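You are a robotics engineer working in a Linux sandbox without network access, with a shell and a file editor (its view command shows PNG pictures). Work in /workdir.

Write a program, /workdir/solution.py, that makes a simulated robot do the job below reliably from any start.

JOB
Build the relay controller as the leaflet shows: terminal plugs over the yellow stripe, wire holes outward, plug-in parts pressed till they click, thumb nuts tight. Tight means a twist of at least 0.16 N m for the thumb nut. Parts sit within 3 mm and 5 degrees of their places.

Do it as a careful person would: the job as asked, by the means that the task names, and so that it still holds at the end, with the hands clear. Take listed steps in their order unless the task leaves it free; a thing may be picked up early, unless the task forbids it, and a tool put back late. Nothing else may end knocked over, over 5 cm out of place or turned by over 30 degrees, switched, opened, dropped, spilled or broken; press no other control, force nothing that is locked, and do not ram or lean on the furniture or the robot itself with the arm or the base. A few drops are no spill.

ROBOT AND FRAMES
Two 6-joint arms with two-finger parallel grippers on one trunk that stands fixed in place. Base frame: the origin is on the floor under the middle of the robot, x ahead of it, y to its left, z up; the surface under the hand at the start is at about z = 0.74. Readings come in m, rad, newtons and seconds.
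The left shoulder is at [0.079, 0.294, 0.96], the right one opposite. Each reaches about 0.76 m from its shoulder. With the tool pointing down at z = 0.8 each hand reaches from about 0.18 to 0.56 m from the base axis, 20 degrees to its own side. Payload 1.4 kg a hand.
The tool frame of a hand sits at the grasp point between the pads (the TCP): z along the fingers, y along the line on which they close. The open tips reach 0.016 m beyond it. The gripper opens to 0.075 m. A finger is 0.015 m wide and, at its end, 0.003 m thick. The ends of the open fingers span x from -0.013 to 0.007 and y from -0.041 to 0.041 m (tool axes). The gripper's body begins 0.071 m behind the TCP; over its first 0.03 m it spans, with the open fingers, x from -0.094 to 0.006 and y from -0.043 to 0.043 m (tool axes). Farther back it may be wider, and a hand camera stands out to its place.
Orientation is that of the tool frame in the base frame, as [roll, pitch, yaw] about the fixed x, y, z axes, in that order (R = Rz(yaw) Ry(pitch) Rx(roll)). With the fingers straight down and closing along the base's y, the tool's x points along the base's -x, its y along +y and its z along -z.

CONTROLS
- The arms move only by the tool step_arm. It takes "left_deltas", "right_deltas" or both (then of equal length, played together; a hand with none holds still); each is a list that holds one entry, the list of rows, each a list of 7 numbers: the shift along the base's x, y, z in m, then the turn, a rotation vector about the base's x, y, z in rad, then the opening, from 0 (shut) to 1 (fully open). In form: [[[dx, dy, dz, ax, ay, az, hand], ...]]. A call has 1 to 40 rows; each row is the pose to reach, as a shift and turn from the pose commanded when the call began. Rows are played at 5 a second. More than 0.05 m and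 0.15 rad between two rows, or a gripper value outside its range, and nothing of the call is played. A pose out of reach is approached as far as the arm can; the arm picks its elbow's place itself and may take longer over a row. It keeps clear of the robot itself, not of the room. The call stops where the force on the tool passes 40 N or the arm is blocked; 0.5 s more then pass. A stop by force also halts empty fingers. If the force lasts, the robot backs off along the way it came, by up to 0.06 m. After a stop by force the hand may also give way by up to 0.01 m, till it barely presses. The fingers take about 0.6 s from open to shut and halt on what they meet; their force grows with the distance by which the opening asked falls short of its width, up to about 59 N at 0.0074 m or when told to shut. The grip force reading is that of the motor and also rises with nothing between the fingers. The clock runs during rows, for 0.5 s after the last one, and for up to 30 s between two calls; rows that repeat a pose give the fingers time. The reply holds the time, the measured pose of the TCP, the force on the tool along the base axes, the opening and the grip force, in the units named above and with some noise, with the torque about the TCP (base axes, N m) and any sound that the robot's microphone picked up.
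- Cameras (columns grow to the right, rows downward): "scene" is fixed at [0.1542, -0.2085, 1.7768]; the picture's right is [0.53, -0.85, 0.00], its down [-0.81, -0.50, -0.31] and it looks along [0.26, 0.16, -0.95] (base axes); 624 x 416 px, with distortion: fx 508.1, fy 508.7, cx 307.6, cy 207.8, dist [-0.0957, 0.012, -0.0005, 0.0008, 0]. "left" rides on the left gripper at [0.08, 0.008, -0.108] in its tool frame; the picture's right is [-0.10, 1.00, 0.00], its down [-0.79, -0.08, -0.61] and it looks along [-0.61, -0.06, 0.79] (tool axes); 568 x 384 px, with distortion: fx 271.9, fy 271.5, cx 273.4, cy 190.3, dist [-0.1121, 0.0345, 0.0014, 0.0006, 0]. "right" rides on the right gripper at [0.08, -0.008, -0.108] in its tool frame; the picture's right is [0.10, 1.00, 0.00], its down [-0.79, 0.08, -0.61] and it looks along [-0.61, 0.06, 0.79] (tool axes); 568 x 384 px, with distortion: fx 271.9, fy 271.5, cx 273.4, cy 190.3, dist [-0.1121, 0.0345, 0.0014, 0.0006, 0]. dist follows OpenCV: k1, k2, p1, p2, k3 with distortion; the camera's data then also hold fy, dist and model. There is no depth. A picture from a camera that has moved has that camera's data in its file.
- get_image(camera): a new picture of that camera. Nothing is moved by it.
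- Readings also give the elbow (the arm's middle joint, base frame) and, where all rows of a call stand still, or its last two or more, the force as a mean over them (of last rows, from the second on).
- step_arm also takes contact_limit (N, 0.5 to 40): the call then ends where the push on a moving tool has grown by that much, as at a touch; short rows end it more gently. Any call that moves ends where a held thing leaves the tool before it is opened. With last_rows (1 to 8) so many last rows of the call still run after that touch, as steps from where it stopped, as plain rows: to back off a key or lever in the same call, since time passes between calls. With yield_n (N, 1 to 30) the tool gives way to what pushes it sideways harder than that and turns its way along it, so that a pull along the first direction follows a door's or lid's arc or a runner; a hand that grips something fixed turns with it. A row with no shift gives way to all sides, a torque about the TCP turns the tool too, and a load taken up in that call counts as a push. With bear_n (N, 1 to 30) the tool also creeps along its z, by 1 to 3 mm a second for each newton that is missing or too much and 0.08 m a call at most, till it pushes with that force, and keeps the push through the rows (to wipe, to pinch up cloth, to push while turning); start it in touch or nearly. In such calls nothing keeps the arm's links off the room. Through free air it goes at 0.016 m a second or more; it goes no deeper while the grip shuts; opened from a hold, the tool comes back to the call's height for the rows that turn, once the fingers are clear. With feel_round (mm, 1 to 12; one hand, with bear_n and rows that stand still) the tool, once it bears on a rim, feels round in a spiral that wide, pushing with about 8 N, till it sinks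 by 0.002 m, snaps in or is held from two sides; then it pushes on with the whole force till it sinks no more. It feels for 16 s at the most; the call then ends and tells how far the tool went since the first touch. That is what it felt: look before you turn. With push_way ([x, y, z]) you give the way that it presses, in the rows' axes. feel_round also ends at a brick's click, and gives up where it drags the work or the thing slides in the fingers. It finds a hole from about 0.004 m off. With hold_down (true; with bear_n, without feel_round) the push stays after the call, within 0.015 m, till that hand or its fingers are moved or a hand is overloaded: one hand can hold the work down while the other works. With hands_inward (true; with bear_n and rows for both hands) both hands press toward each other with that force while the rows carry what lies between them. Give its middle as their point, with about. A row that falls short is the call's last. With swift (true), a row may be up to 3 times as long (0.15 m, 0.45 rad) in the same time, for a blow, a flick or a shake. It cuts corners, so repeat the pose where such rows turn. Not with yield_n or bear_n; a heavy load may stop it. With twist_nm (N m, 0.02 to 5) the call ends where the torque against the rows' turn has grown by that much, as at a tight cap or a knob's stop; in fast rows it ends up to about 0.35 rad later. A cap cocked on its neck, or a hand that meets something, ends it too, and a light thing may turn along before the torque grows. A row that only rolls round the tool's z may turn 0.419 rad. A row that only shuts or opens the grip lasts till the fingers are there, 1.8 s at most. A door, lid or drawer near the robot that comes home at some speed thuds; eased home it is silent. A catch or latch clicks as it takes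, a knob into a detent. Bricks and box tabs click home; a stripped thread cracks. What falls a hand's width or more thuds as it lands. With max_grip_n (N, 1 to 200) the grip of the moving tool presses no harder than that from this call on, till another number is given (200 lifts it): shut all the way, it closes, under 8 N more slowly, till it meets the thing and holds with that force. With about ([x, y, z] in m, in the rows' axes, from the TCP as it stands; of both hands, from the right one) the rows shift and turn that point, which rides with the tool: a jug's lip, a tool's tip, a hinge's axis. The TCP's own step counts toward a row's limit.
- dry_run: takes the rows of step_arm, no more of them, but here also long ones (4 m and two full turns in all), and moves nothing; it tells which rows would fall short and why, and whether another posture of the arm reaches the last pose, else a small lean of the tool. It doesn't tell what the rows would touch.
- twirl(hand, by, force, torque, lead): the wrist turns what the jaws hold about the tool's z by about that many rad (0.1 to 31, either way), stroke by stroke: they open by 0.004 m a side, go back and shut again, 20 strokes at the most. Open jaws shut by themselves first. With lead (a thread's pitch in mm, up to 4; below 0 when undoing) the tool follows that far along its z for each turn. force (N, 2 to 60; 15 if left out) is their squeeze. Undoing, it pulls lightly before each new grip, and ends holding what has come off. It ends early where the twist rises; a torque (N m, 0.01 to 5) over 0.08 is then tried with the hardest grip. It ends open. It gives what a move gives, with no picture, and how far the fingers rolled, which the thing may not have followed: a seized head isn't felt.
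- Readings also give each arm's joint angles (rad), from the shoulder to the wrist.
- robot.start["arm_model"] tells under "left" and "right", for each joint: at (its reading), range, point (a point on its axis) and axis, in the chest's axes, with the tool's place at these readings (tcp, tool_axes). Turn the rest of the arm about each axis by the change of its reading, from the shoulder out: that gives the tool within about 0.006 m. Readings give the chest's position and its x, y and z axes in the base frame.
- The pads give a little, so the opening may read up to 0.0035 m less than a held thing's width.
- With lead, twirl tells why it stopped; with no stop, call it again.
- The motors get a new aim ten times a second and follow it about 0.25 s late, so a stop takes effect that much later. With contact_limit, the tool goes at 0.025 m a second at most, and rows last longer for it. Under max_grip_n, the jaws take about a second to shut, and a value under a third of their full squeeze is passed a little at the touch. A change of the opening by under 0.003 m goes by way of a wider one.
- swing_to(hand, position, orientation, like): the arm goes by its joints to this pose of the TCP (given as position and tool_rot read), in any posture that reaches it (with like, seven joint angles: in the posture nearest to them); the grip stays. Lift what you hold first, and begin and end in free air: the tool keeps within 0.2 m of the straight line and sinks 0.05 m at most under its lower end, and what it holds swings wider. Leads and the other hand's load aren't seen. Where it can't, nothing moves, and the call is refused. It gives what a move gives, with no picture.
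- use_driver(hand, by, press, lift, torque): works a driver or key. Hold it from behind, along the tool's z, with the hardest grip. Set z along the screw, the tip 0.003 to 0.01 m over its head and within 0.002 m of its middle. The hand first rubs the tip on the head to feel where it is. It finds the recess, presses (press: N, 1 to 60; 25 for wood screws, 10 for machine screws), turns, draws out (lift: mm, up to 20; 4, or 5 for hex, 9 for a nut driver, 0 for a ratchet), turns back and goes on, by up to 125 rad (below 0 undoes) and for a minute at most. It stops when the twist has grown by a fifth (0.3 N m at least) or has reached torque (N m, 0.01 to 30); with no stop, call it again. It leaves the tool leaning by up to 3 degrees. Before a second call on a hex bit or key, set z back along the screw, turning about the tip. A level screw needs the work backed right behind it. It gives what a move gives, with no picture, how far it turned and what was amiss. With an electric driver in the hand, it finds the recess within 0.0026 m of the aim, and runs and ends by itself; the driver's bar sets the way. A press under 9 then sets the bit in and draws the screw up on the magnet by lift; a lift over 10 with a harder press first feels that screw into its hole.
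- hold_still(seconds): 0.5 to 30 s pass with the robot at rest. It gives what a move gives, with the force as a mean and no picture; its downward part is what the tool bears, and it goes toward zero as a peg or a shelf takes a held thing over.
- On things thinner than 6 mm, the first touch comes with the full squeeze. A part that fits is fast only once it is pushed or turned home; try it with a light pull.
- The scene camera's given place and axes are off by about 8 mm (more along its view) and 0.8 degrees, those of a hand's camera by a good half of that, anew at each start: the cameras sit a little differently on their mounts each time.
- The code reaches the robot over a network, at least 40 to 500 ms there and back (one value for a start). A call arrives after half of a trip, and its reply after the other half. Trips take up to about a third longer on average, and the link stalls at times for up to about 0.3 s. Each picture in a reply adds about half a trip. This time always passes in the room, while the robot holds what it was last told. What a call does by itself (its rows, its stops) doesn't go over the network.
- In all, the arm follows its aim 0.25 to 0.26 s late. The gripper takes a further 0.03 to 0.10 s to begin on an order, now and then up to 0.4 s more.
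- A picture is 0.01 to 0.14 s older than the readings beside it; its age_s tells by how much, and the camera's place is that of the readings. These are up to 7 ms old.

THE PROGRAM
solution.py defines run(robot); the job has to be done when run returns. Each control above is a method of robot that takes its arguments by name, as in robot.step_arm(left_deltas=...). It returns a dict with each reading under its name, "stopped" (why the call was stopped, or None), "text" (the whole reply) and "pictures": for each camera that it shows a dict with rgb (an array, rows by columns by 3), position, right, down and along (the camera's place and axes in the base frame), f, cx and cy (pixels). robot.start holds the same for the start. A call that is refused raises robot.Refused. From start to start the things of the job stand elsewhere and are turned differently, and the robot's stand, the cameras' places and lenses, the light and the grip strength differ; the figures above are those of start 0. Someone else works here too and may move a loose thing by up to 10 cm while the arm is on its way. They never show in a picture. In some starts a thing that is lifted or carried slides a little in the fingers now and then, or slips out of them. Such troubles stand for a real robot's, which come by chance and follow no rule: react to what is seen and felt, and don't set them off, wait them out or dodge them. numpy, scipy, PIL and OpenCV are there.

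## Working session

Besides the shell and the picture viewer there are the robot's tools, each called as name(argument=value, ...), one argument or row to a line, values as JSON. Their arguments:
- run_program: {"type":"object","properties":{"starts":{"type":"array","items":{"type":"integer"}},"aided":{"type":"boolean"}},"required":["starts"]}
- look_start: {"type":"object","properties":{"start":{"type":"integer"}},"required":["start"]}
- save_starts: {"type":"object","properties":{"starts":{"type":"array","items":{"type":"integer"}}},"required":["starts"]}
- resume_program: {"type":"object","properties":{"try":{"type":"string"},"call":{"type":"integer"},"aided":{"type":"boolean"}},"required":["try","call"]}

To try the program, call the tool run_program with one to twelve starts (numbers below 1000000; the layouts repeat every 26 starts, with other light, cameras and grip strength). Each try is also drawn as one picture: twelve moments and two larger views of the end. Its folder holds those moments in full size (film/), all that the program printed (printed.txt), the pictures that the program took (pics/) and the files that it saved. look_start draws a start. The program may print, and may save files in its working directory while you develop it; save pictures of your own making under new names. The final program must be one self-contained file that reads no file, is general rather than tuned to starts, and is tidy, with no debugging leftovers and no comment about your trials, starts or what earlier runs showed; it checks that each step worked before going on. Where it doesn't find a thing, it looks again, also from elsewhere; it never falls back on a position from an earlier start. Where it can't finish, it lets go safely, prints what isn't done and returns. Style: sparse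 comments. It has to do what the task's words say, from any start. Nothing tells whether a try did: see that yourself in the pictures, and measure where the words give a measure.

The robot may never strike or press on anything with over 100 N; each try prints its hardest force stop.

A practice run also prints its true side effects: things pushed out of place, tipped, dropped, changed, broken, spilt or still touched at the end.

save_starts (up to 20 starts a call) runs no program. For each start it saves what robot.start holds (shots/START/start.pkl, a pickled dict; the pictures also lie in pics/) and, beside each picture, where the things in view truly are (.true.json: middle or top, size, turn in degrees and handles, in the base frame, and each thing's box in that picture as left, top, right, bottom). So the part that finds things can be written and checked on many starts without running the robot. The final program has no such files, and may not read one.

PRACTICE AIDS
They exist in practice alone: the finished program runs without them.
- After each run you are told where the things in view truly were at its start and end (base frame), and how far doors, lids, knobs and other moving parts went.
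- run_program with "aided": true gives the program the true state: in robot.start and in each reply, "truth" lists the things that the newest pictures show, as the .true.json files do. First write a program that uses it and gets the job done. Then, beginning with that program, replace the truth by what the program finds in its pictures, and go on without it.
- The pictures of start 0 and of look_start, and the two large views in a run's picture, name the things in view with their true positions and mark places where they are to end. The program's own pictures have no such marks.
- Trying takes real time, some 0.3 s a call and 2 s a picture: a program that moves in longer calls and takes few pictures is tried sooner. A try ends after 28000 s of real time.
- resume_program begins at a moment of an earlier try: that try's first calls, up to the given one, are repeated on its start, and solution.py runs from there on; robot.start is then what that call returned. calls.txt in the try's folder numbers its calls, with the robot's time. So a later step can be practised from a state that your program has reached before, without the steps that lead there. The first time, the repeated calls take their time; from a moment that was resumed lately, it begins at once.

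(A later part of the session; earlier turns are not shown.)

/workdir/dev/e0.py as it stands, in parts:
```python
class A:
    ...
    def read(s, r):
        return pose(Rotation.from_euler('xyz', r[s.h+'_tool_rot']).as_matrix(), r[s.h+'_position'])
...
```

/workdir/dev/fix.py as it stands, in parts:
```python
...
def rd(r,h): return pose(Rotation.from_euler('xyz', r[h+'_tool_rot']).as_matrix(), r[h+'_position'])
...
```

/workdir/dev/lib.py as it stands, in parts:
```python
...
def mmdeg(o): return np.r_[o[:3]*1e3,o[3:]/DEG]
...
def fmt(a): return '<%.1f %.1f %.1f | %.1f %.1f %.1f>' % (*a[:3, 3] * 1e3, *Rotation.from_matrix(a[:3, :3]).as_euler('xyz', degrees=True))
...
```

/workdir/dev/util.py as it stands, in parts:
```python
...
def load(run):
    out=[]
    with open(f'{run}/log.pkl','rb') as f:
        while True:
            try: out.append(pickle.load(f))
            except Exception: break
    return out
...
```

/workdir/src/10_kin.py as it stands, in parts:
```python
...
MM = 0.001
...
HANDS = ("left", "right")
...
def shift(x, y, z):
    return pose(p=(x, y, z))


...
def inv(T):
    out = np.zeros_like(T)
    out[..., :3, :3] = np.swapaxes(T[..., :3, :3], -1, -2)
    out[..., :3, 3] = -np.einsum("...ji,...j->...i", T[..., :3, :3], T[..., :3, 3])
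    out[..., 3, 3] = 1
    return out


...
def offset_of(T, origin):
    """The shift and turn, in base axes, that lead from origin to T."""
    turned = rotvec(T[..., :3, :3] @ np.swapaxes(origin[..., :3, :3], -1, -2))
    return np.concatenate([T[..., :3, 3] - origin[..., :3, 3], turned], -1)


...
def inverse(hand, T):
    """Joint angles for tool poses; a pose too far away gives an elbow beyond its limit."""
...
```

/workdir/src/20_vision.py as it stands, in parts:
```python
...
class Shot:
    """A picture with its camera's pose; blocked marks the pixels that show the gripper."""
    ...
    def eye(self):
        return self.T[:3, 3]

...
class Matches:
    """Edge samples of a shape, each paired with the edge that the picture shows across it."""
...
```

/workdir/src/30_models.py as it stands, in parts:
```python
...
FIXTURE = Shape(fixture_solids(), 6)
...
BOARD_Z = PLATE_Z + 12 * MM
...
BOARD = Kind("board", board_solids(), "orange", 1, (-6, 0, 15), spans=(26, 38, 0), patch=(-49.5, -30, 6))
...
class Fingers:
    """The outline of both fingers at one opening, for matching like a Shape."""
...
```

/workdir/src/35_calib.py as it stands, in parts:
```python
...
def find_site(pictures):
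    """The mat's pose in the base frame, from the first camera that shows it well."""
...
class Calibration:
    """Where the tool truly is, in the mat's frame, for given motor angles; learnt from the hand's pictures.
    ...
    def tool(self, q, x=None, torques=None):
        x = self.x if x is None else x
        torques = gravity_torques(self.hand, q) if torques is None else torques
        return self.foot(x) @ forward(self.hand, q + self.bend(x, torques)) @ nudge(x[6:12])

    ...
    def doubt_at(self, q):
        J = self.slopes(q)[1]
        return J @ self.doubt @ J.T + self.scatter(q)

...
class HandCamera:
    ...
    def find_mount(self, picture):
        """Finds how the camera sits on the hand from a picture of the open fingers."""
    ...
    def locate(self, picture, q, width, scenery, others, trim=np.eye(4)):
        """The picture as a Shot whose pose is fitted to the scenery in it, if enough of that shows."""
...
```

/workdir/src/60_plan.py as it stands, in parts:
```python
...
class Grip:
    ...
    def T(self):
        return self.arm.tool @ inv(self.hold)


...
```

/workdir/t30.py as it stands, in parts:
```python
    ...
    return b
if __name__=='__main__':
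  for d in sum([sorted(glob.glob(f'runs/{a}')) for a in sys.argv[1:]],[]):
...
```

View /workdir/v/b.png

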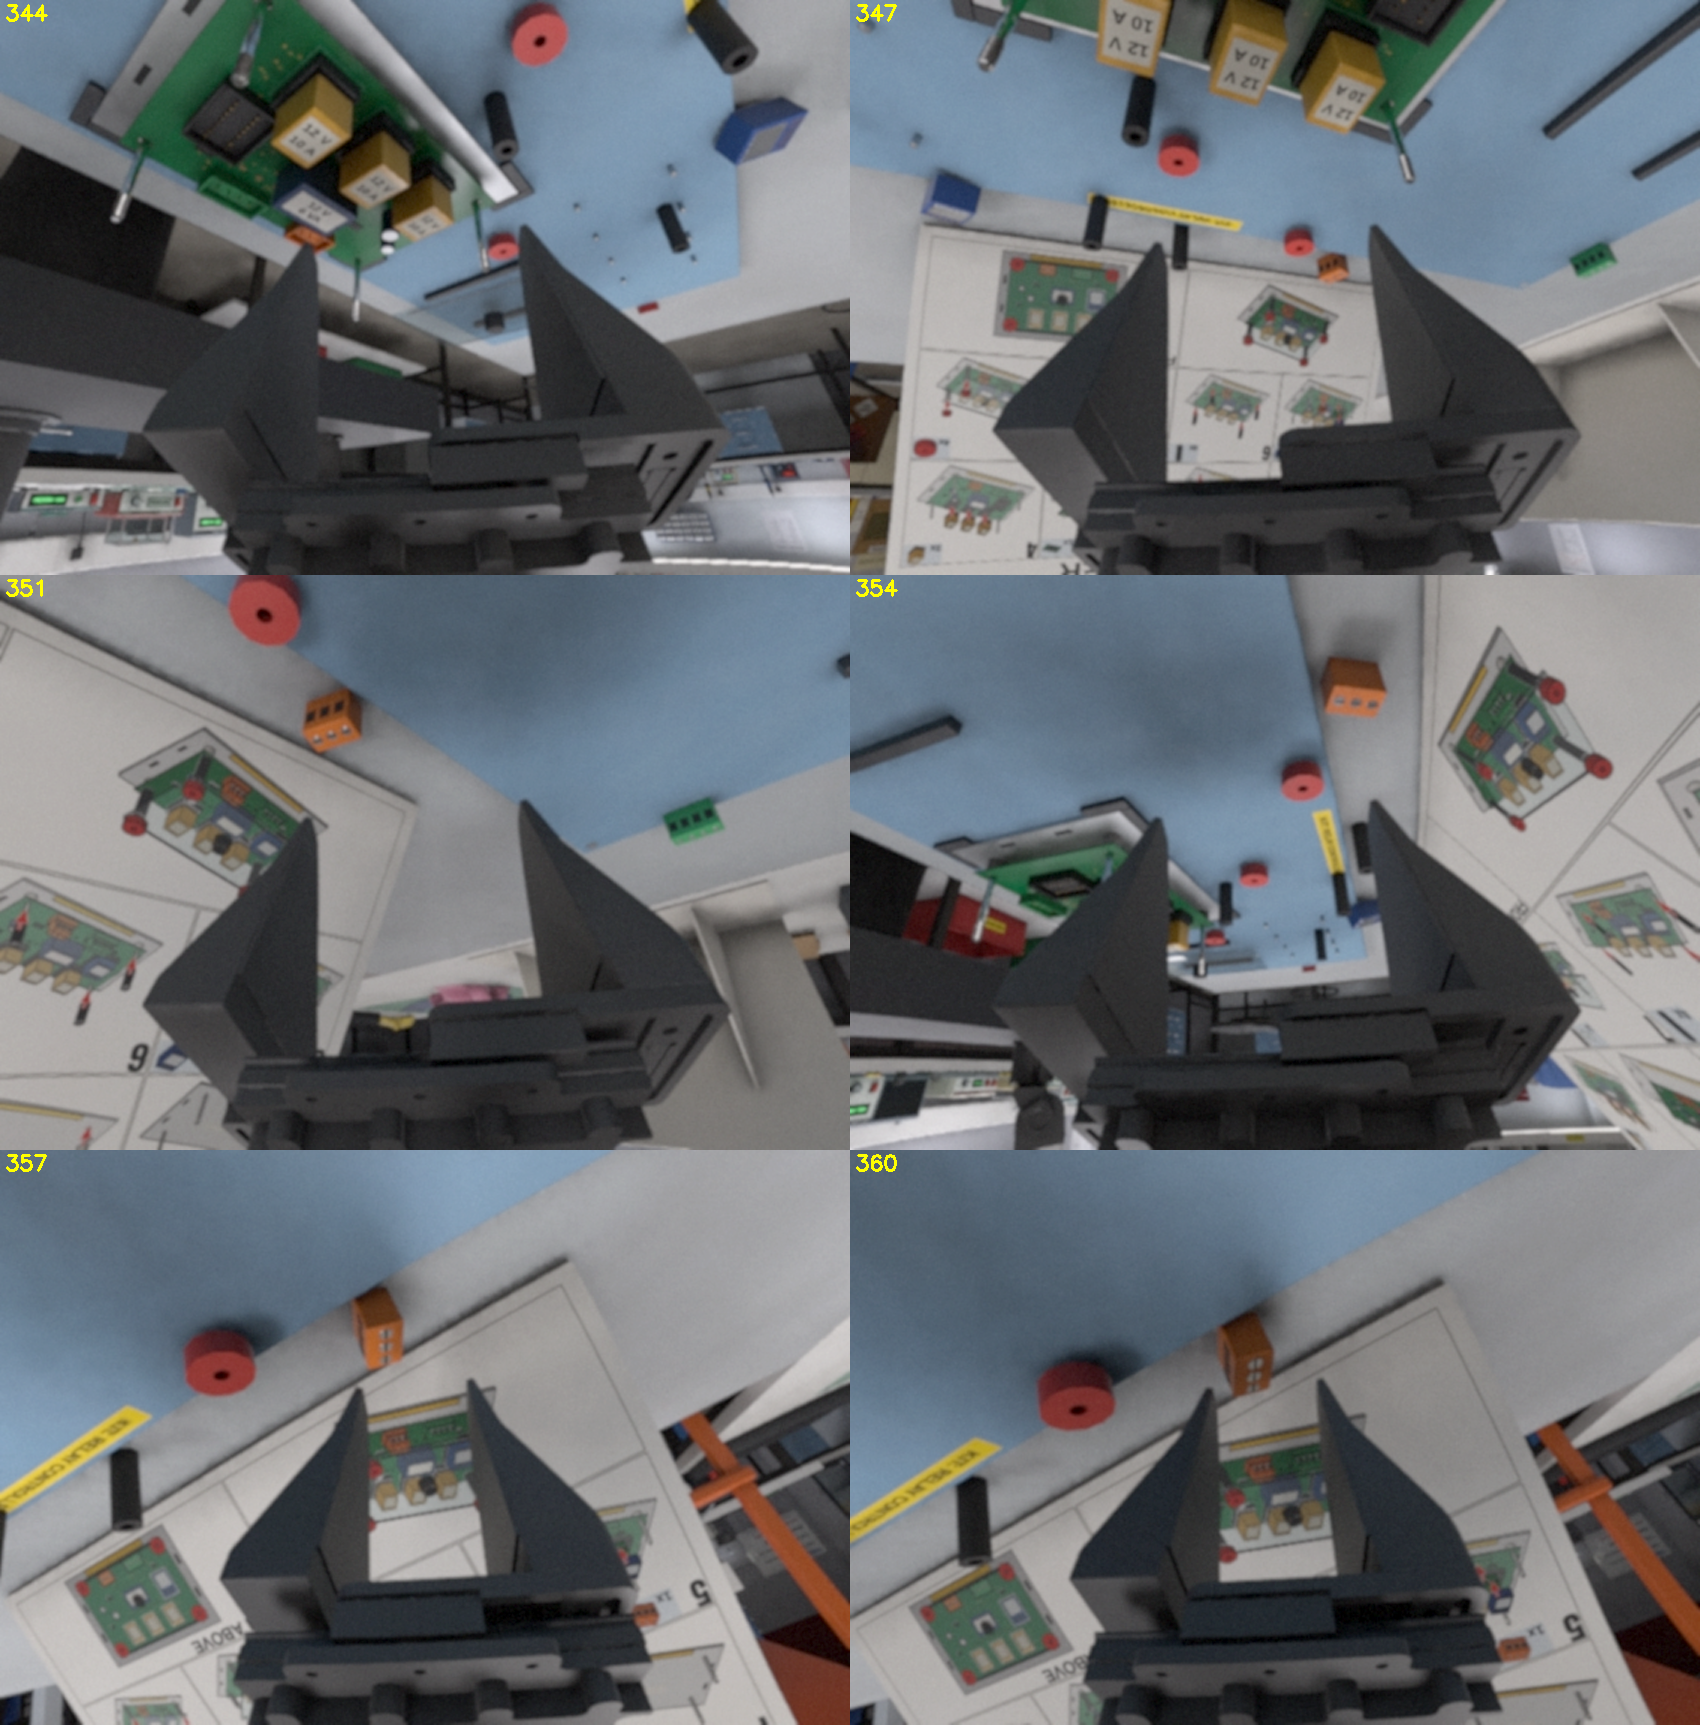

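```bash
cd /workdir && cat src/20_vision.py; cat dev/fix.py; cat t10.py | head -20
```

```text
# ---------------------------------------------------------------- colours

GAMMA = 2.0
MAT_RGB = np.array([0.43, 0.59, 0.73], np.float32)
# Soft bounds of hue (degrees), saturation and value, once the picture is balanced on the mat.
COLOURS = {
    "mat": ((192, 199, 213, 219), (0.16, 0.27, 0.55, 0.68), (0.25, 0.42, 9, 10)),
    "pale": (None, (-1, 0, 0.17, 0.3), (0.27, 0.42, 9, 10)),
    "white": (None, (-1, 0, 0.15, 0.3), (0.55, 0.72, 9, 10)),
    "nylon": (None, (-1, 0, 0.15, 0.28), (0.22, 0.36, 9, 10)),
    "metal": (None, (-1, 0, 0.25, 0.45), (-2, -1, 9, 10)),
    "black": (None, (-2, -1, 2, 3), (-1, 0, 0.13, 0.25)),
    "dark": (None, (-1, 0, 0.5, 0.85), (-1, 0, 0.36, 0.55)),
    "red": ((-28, -15, 6, 12), (0.3, 0.45, 1, 2), (0.12, 0.22, 9, 10)),
    "orange": ((8, 14, 27, 33), (0.25, 0.42, 1, 2), (0.14, 0.25, 9, 10)),
    "amber": ((28, 34, 54, 66), (0.18, 0.34, 1, 2), (0.16, 0.28, 9, 10)),
    "green": ((85, 110, 160, 178), (0.1, 0.24, 1, 2), (0.08, 0.16, 9, 10)),
    "navy": ((211, 218, 240, 258), (0.3, 0.45, 1, 2), (0.1, 0.2, 9, 10)),
    "any": (None, (-2, -1, 2, 3), (-2, -1, 9, 10)),
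}
COLOUR_NAMES = list(COLOURS)


def likeness(hsv, colour):
    hue, sat, val = COLOURS[colour]
    band = (0, 1, 1, 0)
    out = np.interp(hsv[..., 1], sat, band) * np.interp(hsv[..., 2], val, band)
    if hue:
        out *= np.interp(wrap(hsv[..., 0] - hue[1], 360) + hue[1], hue, band)
    return out


def to_hsv(rgb):
    flat = np.ascontiguousarray(rgb, np.float32).reshape(1, -1, 3)
    return cv2.cvtColor(flat, cv2.COLOR_RGB2HSV).reshape(rgb.shape) if flat.size else rgb


def likeness_each(hsv, colour_ids):
    out = np.zeros(hsv.shape[:-1])
    for c in np.unique(colour_ids):
        out[colour_ids == c] = likeness(hsv[colour_ids == c], COLOUR_NAMES[c])
    return out


def backdrop(image, size):
    """The image without the bright spots that are shorter than this in every direction."""
    diagonal = np.eye(size, dtype=np.uint8)
    lines = (diagonal, diagonal[::-1].copy(), np.ones((1, size), np.uint8), np.ones((size, 1), np.uint8))
    return np.max([cv2.morphologyEx(image, cv2.MORPH_OPEN, line) for line in lines], 0)


# ---------------------------------------------------------------- shapes

def box(xs, ys, zs, colour, outside="any", weight=1.0):
    """A block between bounds in mm; a single number stands for that far to both sides."""
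    bounds = np.array([(-b, b) if np.isscalar(b) else sorted(b) for b in (xs, ys, zs)], float) * MM
    return dict(middle=bounds.mean(1), half=np.diff(bounds)[:, 0] / 2, axis=-1,
                colour=colour, outside=outside, weight=weight)


def rod(x, y, radius, zs, colour, outside="any", weight=1.0):
    return dict(box((x - radius, x + radius), (y - radius, y + radius), zs, colour, outside, weight), axis=2)


class Shape:
    """Blocks and rods with sample points along their edges; flat ones are markings."""

    def __init__(self, solids, spacing):
        self.middle, self.half, self.axis, self.weight = (
            np.array([s[key] for s in solids]) for key in ("middle", "half", "axis", "weight"))
        self.colour, self.outside = (
            np.array([COLOUR_NAMES.index(s[key]) for s in solids]) for key in ("colour", "outside"))
        self.thick = self.half.min(1) > 0
        self.low, self.high = (self.middle - self.half).min(0), (self.middle + self.half).max(0)
        rows = [(i, *row) for i in range(len(solids)) if self.weight[i] > 0 for row in self.edge_rows(i, spacing * MM)]
        self.owner, self.at, self.along, self.side_a, self.side_b, self.curved = map(np.array, zip(*rows))
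        self.centre, self.size = (self.low + self.high) / 2, self.high - self.low
        self.corners = np.array(list(itertools.product(*zip(self.low, self.high))))

    def hull(self, i, grow):
        return self.middle[i] + np.array(list(itertools.product((1, -1), repeat=3))) * (self.half[i] + grow)

    def facing(self, i):
        k = np.argmin(self.half[i])
        return np.eye(3)[k] * (1 if self.middle[i, k] >= 0 else -1)

    def edge_rows(self, i, spacing):
        half, axis, eye = self.half[i], self.axis[i], np.eye(3)

        def stations(k):
            n = max(1, round(2 * half[k] / spacing))
            return (2 * np.arange(n) + 1) / n - 1 if half[k] > 0 else []

        def ends(k):
            return (-1, 1) if half[k] > 0 else (self.facing(i)[k],)

        if axis < 0:
            for k in range(3):
                a, b = (k + 1) % 3, (k + 2) % 3
                for t, sa, sb in itertools.product(stations(k), ends(a), ends(b)):
                    yield t * eye[k] + sa * eye[a] + sb * eye[b], eye[k], sa * eye[a], sb * eye[b], 0
            return
        a, b = eye[(axis + 1) % 3], eye[(axis + 2) % 3]
        n = max(8, round(2 * np.pi * (half @ a) / spacing))
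        for angle, end in itertools.product(np.arange(n) * 2 * np.pi / n, ends(axis)):
            out = np.cos(angle) * a + np.sin(angle) * b
            yield out + end * eye[axis], np.cross(eye[axis], out), end * eye[axis], out, 0
        for t, side in itertools.product(stations(axis), (-1, 1)):
            yield t * eye[axis], eye[axis], a, a, side

    def entry(self, eye, rays, grow, solids):
        """For each ray and each of these solids, the share of the ray after which it enters; inf for a miss."""
        middle, half, axis = self.middle[solids], self.half[solids] + grow, self.axis[solids]
        origin, way = (eye - middle) / half, rays[:, None] / half + 1e-12
        t1, t2 = (-1 - origin) / way, (1 - origin) / way
        near, far = np.minimum(t1, t2).max(-1), np.maximum(t1, t2).min(-1)
        for i in np.flatnonzero(axis >= 0):
            o, w = np.delete(origin[i], axis[i]), np.delete(way[:, i], axis[i], 1)
            a, b = (w * w).sum(1), w @ o
            root = np.sqrt(np.maximum(b * b - a * (o @ o - 1), 0))
            near[:, i], far[:, i] = np.maximum(near[:, i], (-b - root) / a), np.minimum(far[:, i], (root - b) / a)
        return np.where((near < far) & (far > 0), near, np.inf)

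    def hides(self, eye, points, grow=0.0):
        rays = points - eye
        return self.entry(eye, rays, grow, self.thick).min(1) < 1 - (0.0007 + 2 * grow) / norm(rays)

    def edges(self, eye):
        """The visible edge samples: solid, point, direction, outward side, whether on the solid's outline."""
        at, a, b = self.at.copy(), self.side_a.copy(), self.side_b.copy()
        middle, half = self.middle[self.owner], self.half[self.owner]
        c = self.curved != 0
        a[c] = b[c] = unit(np.cross(self.along[c], eye - middle[c])) * self.curved[c, None]
        at[c] += a[c]
        points = middle + at * half
        view = unit(eye - points)
        cos_a, cos_b = (a * view).sum(1), (b * view).sum(1)
        flat = ~self.thick[self.owner]
        face = np.where((np.abs(a) * half).sum(1) == 0, cos_a, cos_b)
        seen = np.where(flat, face > 0.2, c | (np.maximum(cos_a, cos_b) > 0.05))
        outline = flat | c | (np.minimum(cos_a, cos_b) <= 0)
        seen &= outline | (np.minimum(cos_a, cos_b) > 0.15)
        out = (a + b) * (half > 0)
        k = np.flatnonzero(seen)
        k = k[~self.hides(eye, points[k])]
        return self.owner[k], points[k], self.along[k], out[k], outline[k]


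class Paint:
    """Sample points on a shape's surface, with the colour that each should show."""

    def __init__(self, shape, spacing):
        rows = [(i, *row) for i in range(len(shape.half)) for row in self.patches(shape, i, spacing * MM)]
        owner, points, normals, areas = map(np.array, zip(*rows))
        keep = shape.colour[owner] != COLOUR_NAMES.index("any")
        for i, (middle, half, axis) in enumerate(zip(shape.middle, shape.half, shape.axis)):
            at = (points + 0.1 * MM * normals - middle) / (half + (0 if shape.thick[i] else 0.7 * MM))
            inside = (abs(at).max(1) < 1) & (axis < 0 or norm(np.delete(at, axis, 1)) < 1)
            keep &= ~inside | (owner == i) | (~shape.thick[i] & (owner > i))
        self.points, self.normals, self.areas = points[keep], normals[keep], areas[keep]
        self.colours = shape.colour[owner[keep]]
        self.marks = (~shape.thick & (shape.outside != COLOUR_NAMES.index("any")))[owner[keep]]

    @staticmethod
    def patches(shape, i, spacing):
        middle, half, axis, eye = shape.middle[i], shape.half[i], shape.axis[i], np.eye(3)
        n = np.maximum(1, np.rint(2 * half / spacing)).astype(int)
        stations, step = [(2 * np.arange(m) + 1) / m - 1 for m in n], 2 * half / n
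        for normal in (np.r_[eye, -eye] if shape.thick[i] else [shape.facing(i)]):
            k = np.argmax(abs(normal))
            a, b = (k + 1) % 3, (k + 2) % 3
            for u, v in itertools.product(stations[a], stations[b]):
                if axis < 0 or (k == axis and u * u + v * v < 0.9):
                    yield middle + (normal + u * eye[a] + v * eye[b]) * half, normal, step[a] * step[b]
        if axis >= 0 and shape.thick[i]:
            a, b = (axis + 1) % 3, (axis + 2) % 3
            for angle, t in itertools.product(np.arange(3 * n[a]) * 2 * np.pi / (3 * n[a]), stations[axis]):
                normal = np.cos(angle) * eye[a] + np.sin(angle) * eye[b]
                yield middle + (normal + t * eye[axis]) * half, normal, step[a] * step[axis]

    def score(self, shots, poses, others=()):
        """For each pose, the area in pixels with the right colour, and all the area in view."""
        world = self.points @ np.swapaxes(poses[:, :3, :3], 1, 2) + poses[:, None, :3, 3]
        normals = self.normals @ np.swapaxes(poses[:, :3, :3], 1, 2)
        areas = self.areas * np.where(self.marks, 0.2, 1)
        telling = (self.colours != COLOUR_NAMES.index("nylon")) | (normals[..., 2] > 0.5)
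        right, seen = np.zeros((2, len(poses)))
        for shot in shots:
            view = shot.eye - world
            distance = norm(view)
            facing = (view * normals).sum(-1) / distance
            i, k = np.nonzero((facing > 0.15) & telling)
            uv = shot.project(world[i, k])
            area = areas[k] * facing[i, k] * (shot.focal[0] / distance[i, k]) ** 2 * shot.sees(world[i, k], others, uv)
            seen += np.bincount(i, area, len(poses))
            for colour in np.unique(self.colours):
                m = self.colours[k] == colour
                right += np.bincount(i[m], area[m] * shot.like(COLOUR_NAMES[colour], uv[m]), len(poses))
        return right, seen

    def contrast(self, shots, T, others=()):
        """How clearly the markings in view differ from the faces that bear them; below 0 if they don't."""
        world, normals = apply(T, self.points), self.normals @ T[:3, :3].T
        total = weight = 0
        for shot in shots:
            view = shot.eye - world
            facing = (unit(view) * normals).sum(1)
            seen, rgb = (facing > 0.3) & shot.sees(world, others), shot.colours(shot.project(world))
            alike = 0.4 + 0.6 * likeness_each(to_hsv(rgb), self.colours)
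            for normal in np.unique(self.normals[self.marks & seen], axis=0):
                face = seen & (self.normals @ normal > 0.99)
                mark, plain = face & self.marks, face & ~self.marks
                if plain.sum() >= 3:
                    ground = np.median(rgb[plain], 0)
                    area = (self.areas * facing * (shot.focal[0] / norm(view)) ** 2)[mark].sum()
                    differs = np.minimum(norm(rgb[mark] - ground) / (0.05 + ground.max()), 0.5)
                    total += area * ((differs * alike[mark]).mean() - 0.11)
                    weight += area
        return total / (weight + 10)

    def rating(self, shots, T, others=()):
        right, seen = self.score(shots, T[None], others)
        return right[0] / (seen[0] + 20) * (1 + 1.5 * self.contrast(shots, T, others))


# ---------------------------------------------------------------- pictures

class Shot:
    """A picture with its camera's pose; blocked marks the pixels that show the gripper."""

    def __init__(self, picture):
        self.raw = picture["rgb"]
        self.gain = np.full(3, 1 / 255, np.float32)
        self.focal = np.array([picture["f"], picture.get("fy", picture["f"])])
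        self.centre = np.array([picture["cx"], picture["cy"]])
        self.dist = np.array(picture.get("dist", np.zeros(5)), float)
        axes = np.column_stack([picture["right"], picture["down"], picture["along"]])
        self.T = pose(Rotation.from_matrix(axes).as_matrix(), picture["position"])
        self.blocked = np.zeros(self.raw.shape[:2], bool)
        self.layers = {}

    @property
    def eye(self):
        return self.T[:3, 3]

    def pixels(self, local):
        xy = local[..., :2] / np.maximum(local[..., 2:], 1e-3)
        r2 = np.minimum((xy ** 2).sum(-1, keepdims=True), 4)
        k1, k2, p1, p2, k3 = self.dist
        skew = 2 * xy * (xy @ [p2, p1])[..., None] + r2 * [p2, p1]
        return (xy * (1 + r2 * (k1 + r2 * (k2 + r2 * k3))) + np.clip(skew, -1, 1)) * self.focal + self.centre

    def project(self, points):
        return self.pixels(apply(inv(self.T), points))

    def shows(self, uv, border=3):
        h, w = self.blocked.shape
        u, v = np.rint(uv[..., 0]).astype(int), np.rint(uv[..., 1]).astype(int)
        inside = (u >= border) & (u < w - border) & (v >= border) & (v < h - border)
        return inside & ~self.blocked[v.clip(0, h - 1), u.clip(0, w - 1)]

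    def sees(self, points, others=(), uv=None):
        seen = self.shows(self.project(points) if uv is None else uv)
        for shape, T in others:
            ray, gap = unit(points[seen] - self.eye), apply(T, shape.centre) - self.eye
            near = seen.copy()
            near[seen] = gap @ gap - (ray @ gap) ** 2 < shape.size @ shape.size / 4
            if near.any():
                back = inv(T)
                seen[near] = ~shape.hides(apply(back, self.eye), apply(back, points[near]), 0.0007)
        return seen

    def without(self, hulls):
        """The same picture with these convex bodies blocked."""
        mask = np.uint8(self.blocked)
        for hull in hulls:
            local = apply(inv(self.T), (hull[:, None] + hull).reshape(-1, 3) / 2)
            local = local[local[:, 2] > 0.5 * norm(local[:, :2])]
            if len(local) > 2:
                cv2.fillConvexPoly(mask, cv2.convexHull(np.int32(np.rint(self.pixels(local)))), 1)
        view = copy.copy(self)
        view.blocked = mask > 0
        return view

    def like(self, colour, uv):
        if colour not in self.layers:
            self.layers[colour] = np.uint8(255 * self.layer(colour))
        h, w = self.blocked.shape
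        u, v = np.rint(uv[..., 0]).astype(int), np.rint(uv[..., 1]).astype(int)
        return self.layers[colour][v.clip(0, h - 1), u.clip(0, w - 1)] / 255

    def layer(self, colour):
        hsv = self.hsv()
        layer = likeness(hsv, colour)
        if colour == "nylon":
            # Nylon has the table's colour, so it also has to stand out from what is round it.
            grey = hsv[..., 2] * (1 - hsv[..., 1])
            size = 2 * round(0.012 * self.focal[0] / max(self.eye[2], 0.12)) + 3
            layer *= np.interp(grey / (backdrop(grey, size) + 0.03), (1.0, 1.25), (0, 1))
        return layer

    def colours(self, uv):
        grid = np.float32(uv).reshape(len(uv), -1, 2)
        found = cv2.remap(self.raw, grid, None, cv2.INTER_LINEAR, borderMode=cv2.BORDER_REPLICATE)
        return found.reshape(uv.shape[:-1] + (3,)) * self.gain

    def hsv(self):
        return to_hsv(cv2.GaussianBlur(self.raw, (0, 0), 0.6) * self.gain)

    def balance(self, points=None):
        """Scales the colours so that the mat gets its known colour; False if too little of it shows."""
        if points is None:
            rgb = self.raw[::4, ::4].reshape(-1, 3).astype(np.float32)
        else:
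            uv = self.project(points)
            rgb = (self.colours(uv) / self.gain)[self.shows(uv)]
        hue, sat, val = to_hsv(rgb).T
        blue = (abs(hue - 208) < 22) & (sat > 0.22) & (sat < 0.65) & (val > 50)
        if blue.sum() < 25:
            return False
        self.gain = MAT_RGB / np.median(rgb[blue], 0)
        return True


class Matches:
    """Edge samples of a shape, each paired with the edge that the picture shows across it."""

    def __init__(self, shot, shape, T, reach, others=()):
        self.shot = shot
        owner, points, along, out, outline = shape.edges(apply(inv(T), shot.eye))
        world = apply(T, points)
        uv = shot.project(world)
        tangent = unit(shot.project(world + 1e-4 * along @ T[:3, :3].T) - uv)
        normal = tangent[:, ::-1] * [1, -1]
        normal *= np.sign(((shot.project(world + 1e-4 * out @ T[:3, :3].T) - uv) * normal).sum(1))[:, None]
        keep = shot.sees(world, others, uv)
        self.owner, self.points, self.normal, self.outline, uv, tangent = (
            a[keep] for a in (owner, points, normal, outline, uv, tangent))
        self.worth = shape.weight[self.owner] * np.where(self.outline, 1, 0.5)
        self.target, self.weight = uv, np.zeros(len(uv))
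        if len(uv):
            self.search(shape, uv, tangent, reach)

    def search(self, shape, uv, tangent, reach):
        steps = np.arange(-np.ceil(reach) - 3, np.ceil(reach) + 4)
        line = uv[:, None] + steps[:, None] * self.normal[:, None]
        rgb = sum(self.shot.colours(line + t * tangent[:, None]) for t in (-1, 0, 1)) / 3
        slope = norm(rgb[:, 2:] - rgb[:, :-2])
        before, here, after = slope[:, 1:-3], slope[:, 2:-2], slope[:, 3:-1]
        hsv = to_hsv(rgb)
        inner = likeness_each(hsv, shape.colour[self.owner])
        outer = likeness_each(hsv, np.where(self.outline, shape.outside[self.owner], shape.colour[self.owner]))
        fit = np.maximum(inner[:, 1:-5], inner[:, 2:-4]) * np.maximum(outer[:, 5:-1], outer[:, 6:])
        fit *= 1 - 0.5 * inner[:, 6:] * self.outline[:, None]
        contrast = here / (0.15 + rgb[:, 3:-3].max(-1))
        quality = fit * contrast ** 2 / (contrast ** 2 + 0.01) * (here >= before) * (here > after)
        quality *= self.shot.shows(line[:, 3:-3])
        best = np.argmax(quality * np.exp(-0.7 * (steps[3:-3] / reach) ** 2), 1)
        k = np.arange(len(uv)), best
        light = rgb[k[0][:, None], best[:, None] + np.arange(1, 6)] ** GAMMA
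        before, here, after = norm(light[:, 2:] - light[:, :-2]).T
        peak = np.clip(0.5 * (after - before) / np.maximum(2 * here - after - before, 1e-6), -1, 1)
        offset = steps[3:-3][best] + peak
        self.weight = np.where(quality[k] > 0.1, np.minimum(1.5 * quality[k], 1), 0) * self.worth
        self.target = uv + np.where(self.weight > 0, offset, 0)[:, None] * self.normal

    def misses(self, T, camera=None):
        local = apply(inv(self.shot.T if camera is None else camera) @ T, self.points)
        return ((self.shot.pixels(local) - self.target) * self.normal).sum(1)

    def slopes(self, T, about, camera=None):
        """How the misses grow as the shape shifts and turns about a point, in base axes."""
        back = inv(self.shot.T if camera is None else camera)
        world = apply(T, self.points)
        local = apply(back, world)
        moved = self.shot.pixels(local[:, None] + 1e-5 * back[:3, :3].T) - self.shot.pixels(local)[:, None]
        grad = (moved * self.normal[:, None]).sum(-1) / 1e-5
        return np.c_[grad, np.cross(world - about, grad)]

    def support(self, T, camera=None):
        return (self.weight * np.exp(-0.5 * self.misses(T, camera) ** 2)).sum()


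def robust(misses, scale):
    return 1 / (1 + (misses / scale) ** 2) ** 2


def spread(shifts, turns):
    return np.diag(np.r_[np.broadcast_to(shifts, 3), np.broadcast_to(turns, 3)] ** 2)


def fit_camera(shot, scenery, reaches, doubt, others=(), least=5):
    """Fits a camera's pose to shapes at known poses.

    Gives the pose, the information that the picture holds on it, and the share of the edges found."""
    start = camera = shot.T
    prior = np.linalg.inv(doubt)
    for reach in reaches:
        found = [(Matches(shot_at(shot, camera), shape, T, reach, [*others, *(o for o in scenery if o[1] is not T)]), T)
                 for shape, T in scenery]
        for _ in range(3):
            J = -np.vstack([m.slopes(T, camera[:3, 3], camera) for m, T in found])
            misses = np.concatenate([m.misses(T, camera) for m, T in found])
            w = np.concatenate([m.weight for m, _ in found]) * robust(misses, 0.5 + 0.35 * reach)
            info = J.T @ (J * w[:, None])
            pull = J.T @ (w * misses) + prior @ offset_of(camera, start)
            camera = moved_by(camera, -np.linalg.solve(info + prior, pull))
    matched = sum(m.support(T, camera) for m, T in found)
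    return camera, info, matched / (sum(m.worth.sum() for m, _ in found) + least)


def fit_pose(shots, shape, T, reaches, doubt, others=()):
    """Fits a shape's pose to the edges in the pictures; gives it with the share of the edges found."""
    to_centre = pose(p=shape.centre)
    start, pull = T @ to_centre, np.linalg.inv(doubt)
    for reach in reaches:
        found = [Matches(shot, shape, T, reach, others) for shot in shots]
        for _ in range(2):
            centre = T @ to_centre
            J = np.vstack([m.slopes(T, centre[:3, 3]) for m in found])
            misses = np.concatenate([m.misses(T) for m in found])
            w = np.concatenate([m.weight for m in found]) * robust(misses, 0.5 + 0.35 * reach)
            step = np.linalg.solve(J.T @ (J * w[:, None]) + pull, J.T @ (w * misses) + pull @ offset_of(centre, start))
            T = moved_by(centre, -step) @ inv(to_centre)
    return T, sum(m.support(T) for m in found) / (sum(m.worth.sum() for m in found) + 5)


def shot_at(shot, camera):
    view = copy.copy(shot)
    view.T = camera
    return view
exec(open('src/10_kin.py').read()); exec(open('src/20_vision.py').read())
from dev.util import *
def rd(r,h): return pose(Rotation.from_euler('xyz', r[h+'_tool_rot']).as_matrix(), r[h+'_position'])
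def jq(r,h):
    a=np.array(r[h+'_joint angles']);S=SIDE[h]
    return np.array([-S*a[0],a[1],a[3]-np.pi/2,a[4],S*(a[5]-np.pi/2),-S*a[6]])
G=dict(mx0=-95,mx1=200,my=385,px=75,py=105,pz=3,sx0=-74,sx1=-65,sy=60,ly=97,lx=25,lw=2.5,ll=7,stx=52.5,sty=80,stz=66,sr=2.5,
 bx=82,by=113,bix=76,biy=106,blx=50,bly=75,bz=6,rx0=-70,rx1=40,rw=4,rz=8,r1=190,r2=290,r3=-200,r4=-300,kx0=184,kx1=197,ky=55)
def fixture(g):
    g=type('g',(),g); z=(g.pz,g.pz)
    S=[box((g.mx0,g.mx1),g.my,(-8,0),'mat','pale',0.3),box(g.px,g.py,(0,g.pz),'pale','mat',0.5),box((g.sx0,g.sx1),g.sy,z,'amber'),box((g.kx0,g.kx1),g.ky,(0,0),'amber')]
    for a,b in itertools.product((-1,1),(-1,1)):
        S+=[box((a*g.lx-g.ll,a*g.lx+g.ll),(b*g.ly-g.lw,b*g.ly+g.lw),z,'dark','pale'),rod(a*g.stx,b*g.sty,g.sr,(g.pz,g.stz),'any',weight=0.3),
            box((a*g.bix,a*g.bx),(b*g.bly,b*g.by),(0,g.bz),'dark'),box((a*g.blx,a*g.bx),(b*g.biy,b*g.by),(0,g.bz),'dark')]
    for y in (g.r1,g.r2,g.r3,g.r4): S.append(box((g.rx0,g.rx1),(y-g.rw,y+g.rw),(0,g.rz),'dark','mat'))
    return S
def draw(shot,items,sc=2,crop=None):
    im=cv2.resize(np.clip(shot.raw*shot.gain*255,0,255).astype(np.uint8)[:,:,::-1],None,fx=sc,fy=sc,interpolation=cv2.INTER_CUBIC)
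    for shape,T in items:
        m=Matches(shot,shape,T,2); uv=shot.project(apply(T,m.points)); e=m.misses(T)
        for p,w,ee in zip(uv,m.weight,e): cv2.circle(im,tuple(np.int32(((p+.5)*sc-.5)*16)),16,(0,255,0) if w>0 and abs(ee)<1 else (255,0,255),-1,cv2.LINE_AA,4)
    return im
def shots(run):
    L=load(run); out=[]; cmd={}
    for n,kw,r in L:
        if n=='note':
            if kw=='cmd': cmd[r[0]]=r[1]
        elif 'left_position' in r: last=r
        elif n=='get_image' and kw['camera']!='scene':
            h=kw['camera']; s=Shot(dict(r['pictures'][h],rgb=rgb(run,r))); s.hand=h; s.tool=rd(last,h); s.jq=jq(last,h); s.given=s.T; s.width=last[h+'_grip_width']; s.file=r['file']; s.cmd=cmd.get(h); s.reply=last
            s.balance(); out.append(s)
    for h in HANDS:
        op=[s for s in out if s.hand==h and s.width>0.07]
        if not op: continue
        v=np.percentile([(s.raw*s.gain).max(-1) for s in op[:40]],80,axis=0)<0.45
        v=cv2.dilate(v.astype(np.uint8),np.ones((9,9)))>0
        for s in out:
            if s.hand==h:
                s.blocked=v.copy()
                if s.width<0.07: s.blocked[145:,170:400]=True
    return out
def bundle(fn,g,fixed,views,reaches,spacing=4,prior=0.3,others=()):
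    """views: [shot,T] with T (shape pose) refined per view"""
    g=dict(g); free=[k for k in g if k not in fixed]
    for reach in reaches:
        sol=fn(g); sh=Shape(sol,spacing)
        D=[]
        for k in free:
            s2=fn(dict(g,**{k:g[k]+1e-3})); D.append([(np.array([s['middle'] for s in s2])-sh.middle)*1e3,(np.array([s['half'] for s in s2])-sh.half)*1e3])
        D=np.array(D); H=np.eye(len(free))*prior; b=np.zeros(len(free)); keep=[]; tot=[0,0,0]
        for v in views:
            s,T=v[:2]; m=Matches(s,sh,T,reach,v[2] if len(v)>2 else ()); e=m.misses(T); w=m.weight*robust(e,0.5+0.35*reach); Jc=m.slopes(T,T[:3,3])
            dP=D[:,0][:,m.owner]+D[:,1][:,m.owner]*((m.points-sh.middle[m.owner])/(sh.half[m.owner]+1e-12))
            Jg=np.einsum('pni,ni->np',dP@T[:3,:3].T,Jc[:,:3])
            Hc=np.linalg.inv(Jc.T@(Jc*w[:,None])+np.diag([1e4]*3+[1e2]*3)); X=Jg.T@(Jc*w[:,None]); bc=Jc.T@(w*e)
            H+=Jg.T@(Jg*w[:,None])-X@Hc@X.T; b+=Jg.T@(w*e)-X@Hc@bc; keep.append((Hc,X,bc)); tot[0]+=m.support(T); tot[1]+=m.worth.sum(); tot[2]+=np.median(abs(e[w>0])) if (w>0).any() else 0
        d=-np.linalg.solve(H,b)
        for k,x in zip(free,d): g[k]+=x
        for v,(Hc,X,bc) in zip(views,keep): v[1]=moved_by(v[1],-Hc@(bc+X.T@d))
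    sd=np.sqrt(np.diag(np.linalg.inv(H)))
    print('share %.2f med %.2f'%(tot[0]/tot[1],tot[2]/len(views)),', '.join(f'{k}={g[k]:.2f}'+(f'(±{x:.1f})' if x>0.15 else '') for k,x in zip(free,sd)))
    return g
G=dict(mx0=-94.3,mx1=203.5,my=387.5,px=73.3,py=104.3,pz=5.6,sx0=-73.5,sx1=-64.1,sy=60,ly=97,lx=25,lw=1.9,ll=6.9,stx=52.5,sty=80,stz=67.7,sr=2.2,
 bx=82.5,by=113.5,bix=73.6,biy=105,blx=50.2,bly=75.2,bz=5,rx0=-69.6,rx1=39.7,rw=3.85,rz=7.8,r1=195.1,r2=295.1,r3=-195.1,r4=-295.1,kx0=188,kx1=199,ky=55)
def grav(h,q):
    Fr=joint_frames(h,q); P=[f[...,:3,3] for f in Fr]
    # masses: upper arm, forearm, wrist, wrist2, hand
    com=[(1,(P[1]+P[2])/2,1.47),(2,(P[2]+P[3])/2,0.98),(3,(P[3]+P[4])/2+0.03*Fr[3][...,:3,2],0.47),(4,P[4]+0.035*Fr[4][...,:3,0],0.4),(5,P[5]+0.08*Fr[5][...,:3,0],0.7)]
    t=np.zeros(q.shape)
    for j in range(6):
        for k,c,m in com:
            if k>=j: t[...,j]+=(np.cross(c-P[j],[0,0,-9.81*m])*Fr[j][...,:3,JOINT_AXES[j]]).sum(-1)
    return t
def things(run):
    L=load(run); S={s.file:s for s in shots(run)}; out={}
    for i,(n,kw,r) in enumerate(L):
        if n=='note' and kw=='thing': out.setdefault((r['name'],r['tilt']),(r,[]))[1].append(S[L[i+1][2]['file']])
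    return out,list(S.values())
def tile(ims,cols):
    H=max(i.shape[0] for i in ims);W=max(i.shape[1] for i in ims); M=np.zeros(((len(ims)+cols-1)//cols*H,cols*W,3),np.uint8)
    for k,i in enumerate(ims): M[k//cols*H:k//cols*H+i.shape[0],k%cols*W:k%cols*W+i.shape[1]]=i
    return M
def crop(im,uv,r,sc=1):
    return cv2.getRectSubPix(im,(int(2*r*sc),int(2*r*sc)),(float(round(uv[0]*sc))-.5,float(round(uv[1]*sc))-.5))
exec(open('dev/lib.py').read())
import pickle,time,sys
def mock(d):
    D=pickle.load(open(d+'/bench.pkl','rb')); b=Bench.__new__(Bench); b.parts=[Part(KINDS[n],T) for n,T in D['parts']]; b.terrains={}; b.fixture=(FIXTURE,np.eye(4)); b.floor=Terrain([b.fixture]); b.fixed=Terrain([(LEAFLET,D['leaflet'])],b.floor); b.arms=[]
    for h,site,x in D['cal']:
        a=Arm.__new__(Arm); a.hand=h; a.calibration=Calibration(h,site); a.calibration.x=x; a.setbacks=[]; b.arms.append(a)
    return b
def goals(kind):
    if kind.name in SOCKETS: return [shift(x*MM,y*MM,BOARD_Z+SEAT_Z) for x,y in SOCKETS[kind.name]]
    z={SHORT_SPACER:PLATE_Z,BOARD:BOARD_Z,LONG_SPACER:BOARD_Z+.0016,COVER:COVER_Z,NUT:COVER_Z+.003}[kind]
    return [shift(0,0,z)] if kind.large else [shift(*s,z) for s in STUDS]
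tl=lambda T:np.arccos(-T[2,2].clip(-1,1))/DEG*np.sign(-T[2,0]+1e-9)
for d in sorted(glob.glob(f'runs/{sys.argv[1]}')):
    b=mock(d); t0=time.time(); out=d[-7:]+' %d: '%len(b.parts)
    for kind in (SHORT_SPACER,BOARD,RELAY,ORANGE_PLUG,GREEN_PLUG,MODULE,LONG_SPACER,COVER,NUT):
        Gs=goals(kind)
        for it in range(12):
            if not b.loose(kind): break
            plan=Plan(b,kind,Gs); g=min((plan.taking(p) for p in b.loose(kind)),key=lambda g:g.cost); p=g.part
            if not np.isfinite(g.cost): out+=f'\n   NOGRIP {kind.name} {fmt(p.T)}\n'; b.parts.remove(p); continue
```

```bash
cd /workdir && cat > t58.py <<'EOF'
# offline replay of the camera calibration of a final-build run, from its pictures
exec(open('dev/lib.py').read())
import json,sys,os,pickle
def pic(f):
    j=json.load(open(f[:-3]+'json')); j['rgb']=cv2.imread(f)[:,:,::-1].copy(); return j
FW={w:Fingers(w*MM) for w in list(range(0,62,2))+[75]}
def width_of(p,cam):
    s=Shot(p); s.gain=cam.gain; s.T=cam.mount
    sc={w:Matches(s,F,np.eye(4),2).weight.sum() for w,F in FW.items()}
    return max(sc,key=sc.get)*MM
def replay2(d,upto,hands=HANDS,board_from=10**9,verbose=True):
    fs=sorted(glob.glob(d+'/pics/*.png'),key=lambda f:int(os.path.basename(f).split('_')[0]))
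    P={c:pic(f'{d}/pics/000_{c}.png') for c in('scene',*HANDS)}
    site=find_site(P); out={}
    ref=load('runs/021_start195')[0][2]
    for h in hands:
        nominal=inv(rd(ref,h))@Shot(dict(ref['pictures'][h],rgb=P[h]['rgb'])).T
        st=f'shots/{d.split("start")[1]}/start.pkl'
        if os.path.exists(st):
            S=pickle.load(open(st,'rb')); nominal=inv(rd(S,h))@Shot(S['pictures'][h]).T
        cam=HandCamera(Calibration(h,site),nominal); cam.find_mount(P[h])
        for f in fs:
            k=int(os.path.basename(f).split('_')[0])
            if not f.endswith(h+'.png') or k>upto: continue
            p=pic(f); q=inverse(h,Shot(p).T@inv(nominal)); w=width_of(p,cam) if k>66 else .075
            pred=cam.calibration.tool(q); n=len(cam.calibration.records); sd=np.sqrt(np.diag(cam.calibration.doubt_at(q)))
            s=cam.locate(p,q,w,[(FIXTURE,np.eye(4))]+[(BOARD.shape,shift(0,0,BOARD_Z))]*(k>=board_from),[])
            s.pred=pred; s.q=q; s.w=w; s.cam=cam; s.hand=h; out[k if k else -HANDS.index(h)]=s
            if verbose: print(k,h,'w%.0f'%(w*1e3),'share %.2f'%s.share,fmt(s.tool),'innov',mmdeg(offset_of(s.tool,pred)).round(1),'sd',mmdeg(sd)[:3].round(1),'L'*(len(cam.calibration.records)>n))
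    return out
if __name__=='__main__':
    replay2('runs/'+sys.argv[1],int(sys.argv[2]),sys.argv[3].split(','),int(sys.argv[4]))
EOF
ls shots | head -40 | tr '\n' ' '
```

```text
0 1 10 11 12 13 14 15 16 17 18 19 2 20 21 22 23 24 25 3 4 5 6 7 8 9 
```

save_starts(
  starts=[1025,1027],
)

```text
shots/1025: start.pkl, pics/000_scene.true.json, pics/000_right.true.json, pics/000_left.true.json
shots/1027: start.pkl, pics/000_scene.true.json, pics/000_right.true.json, pics/000_left.true.json
```

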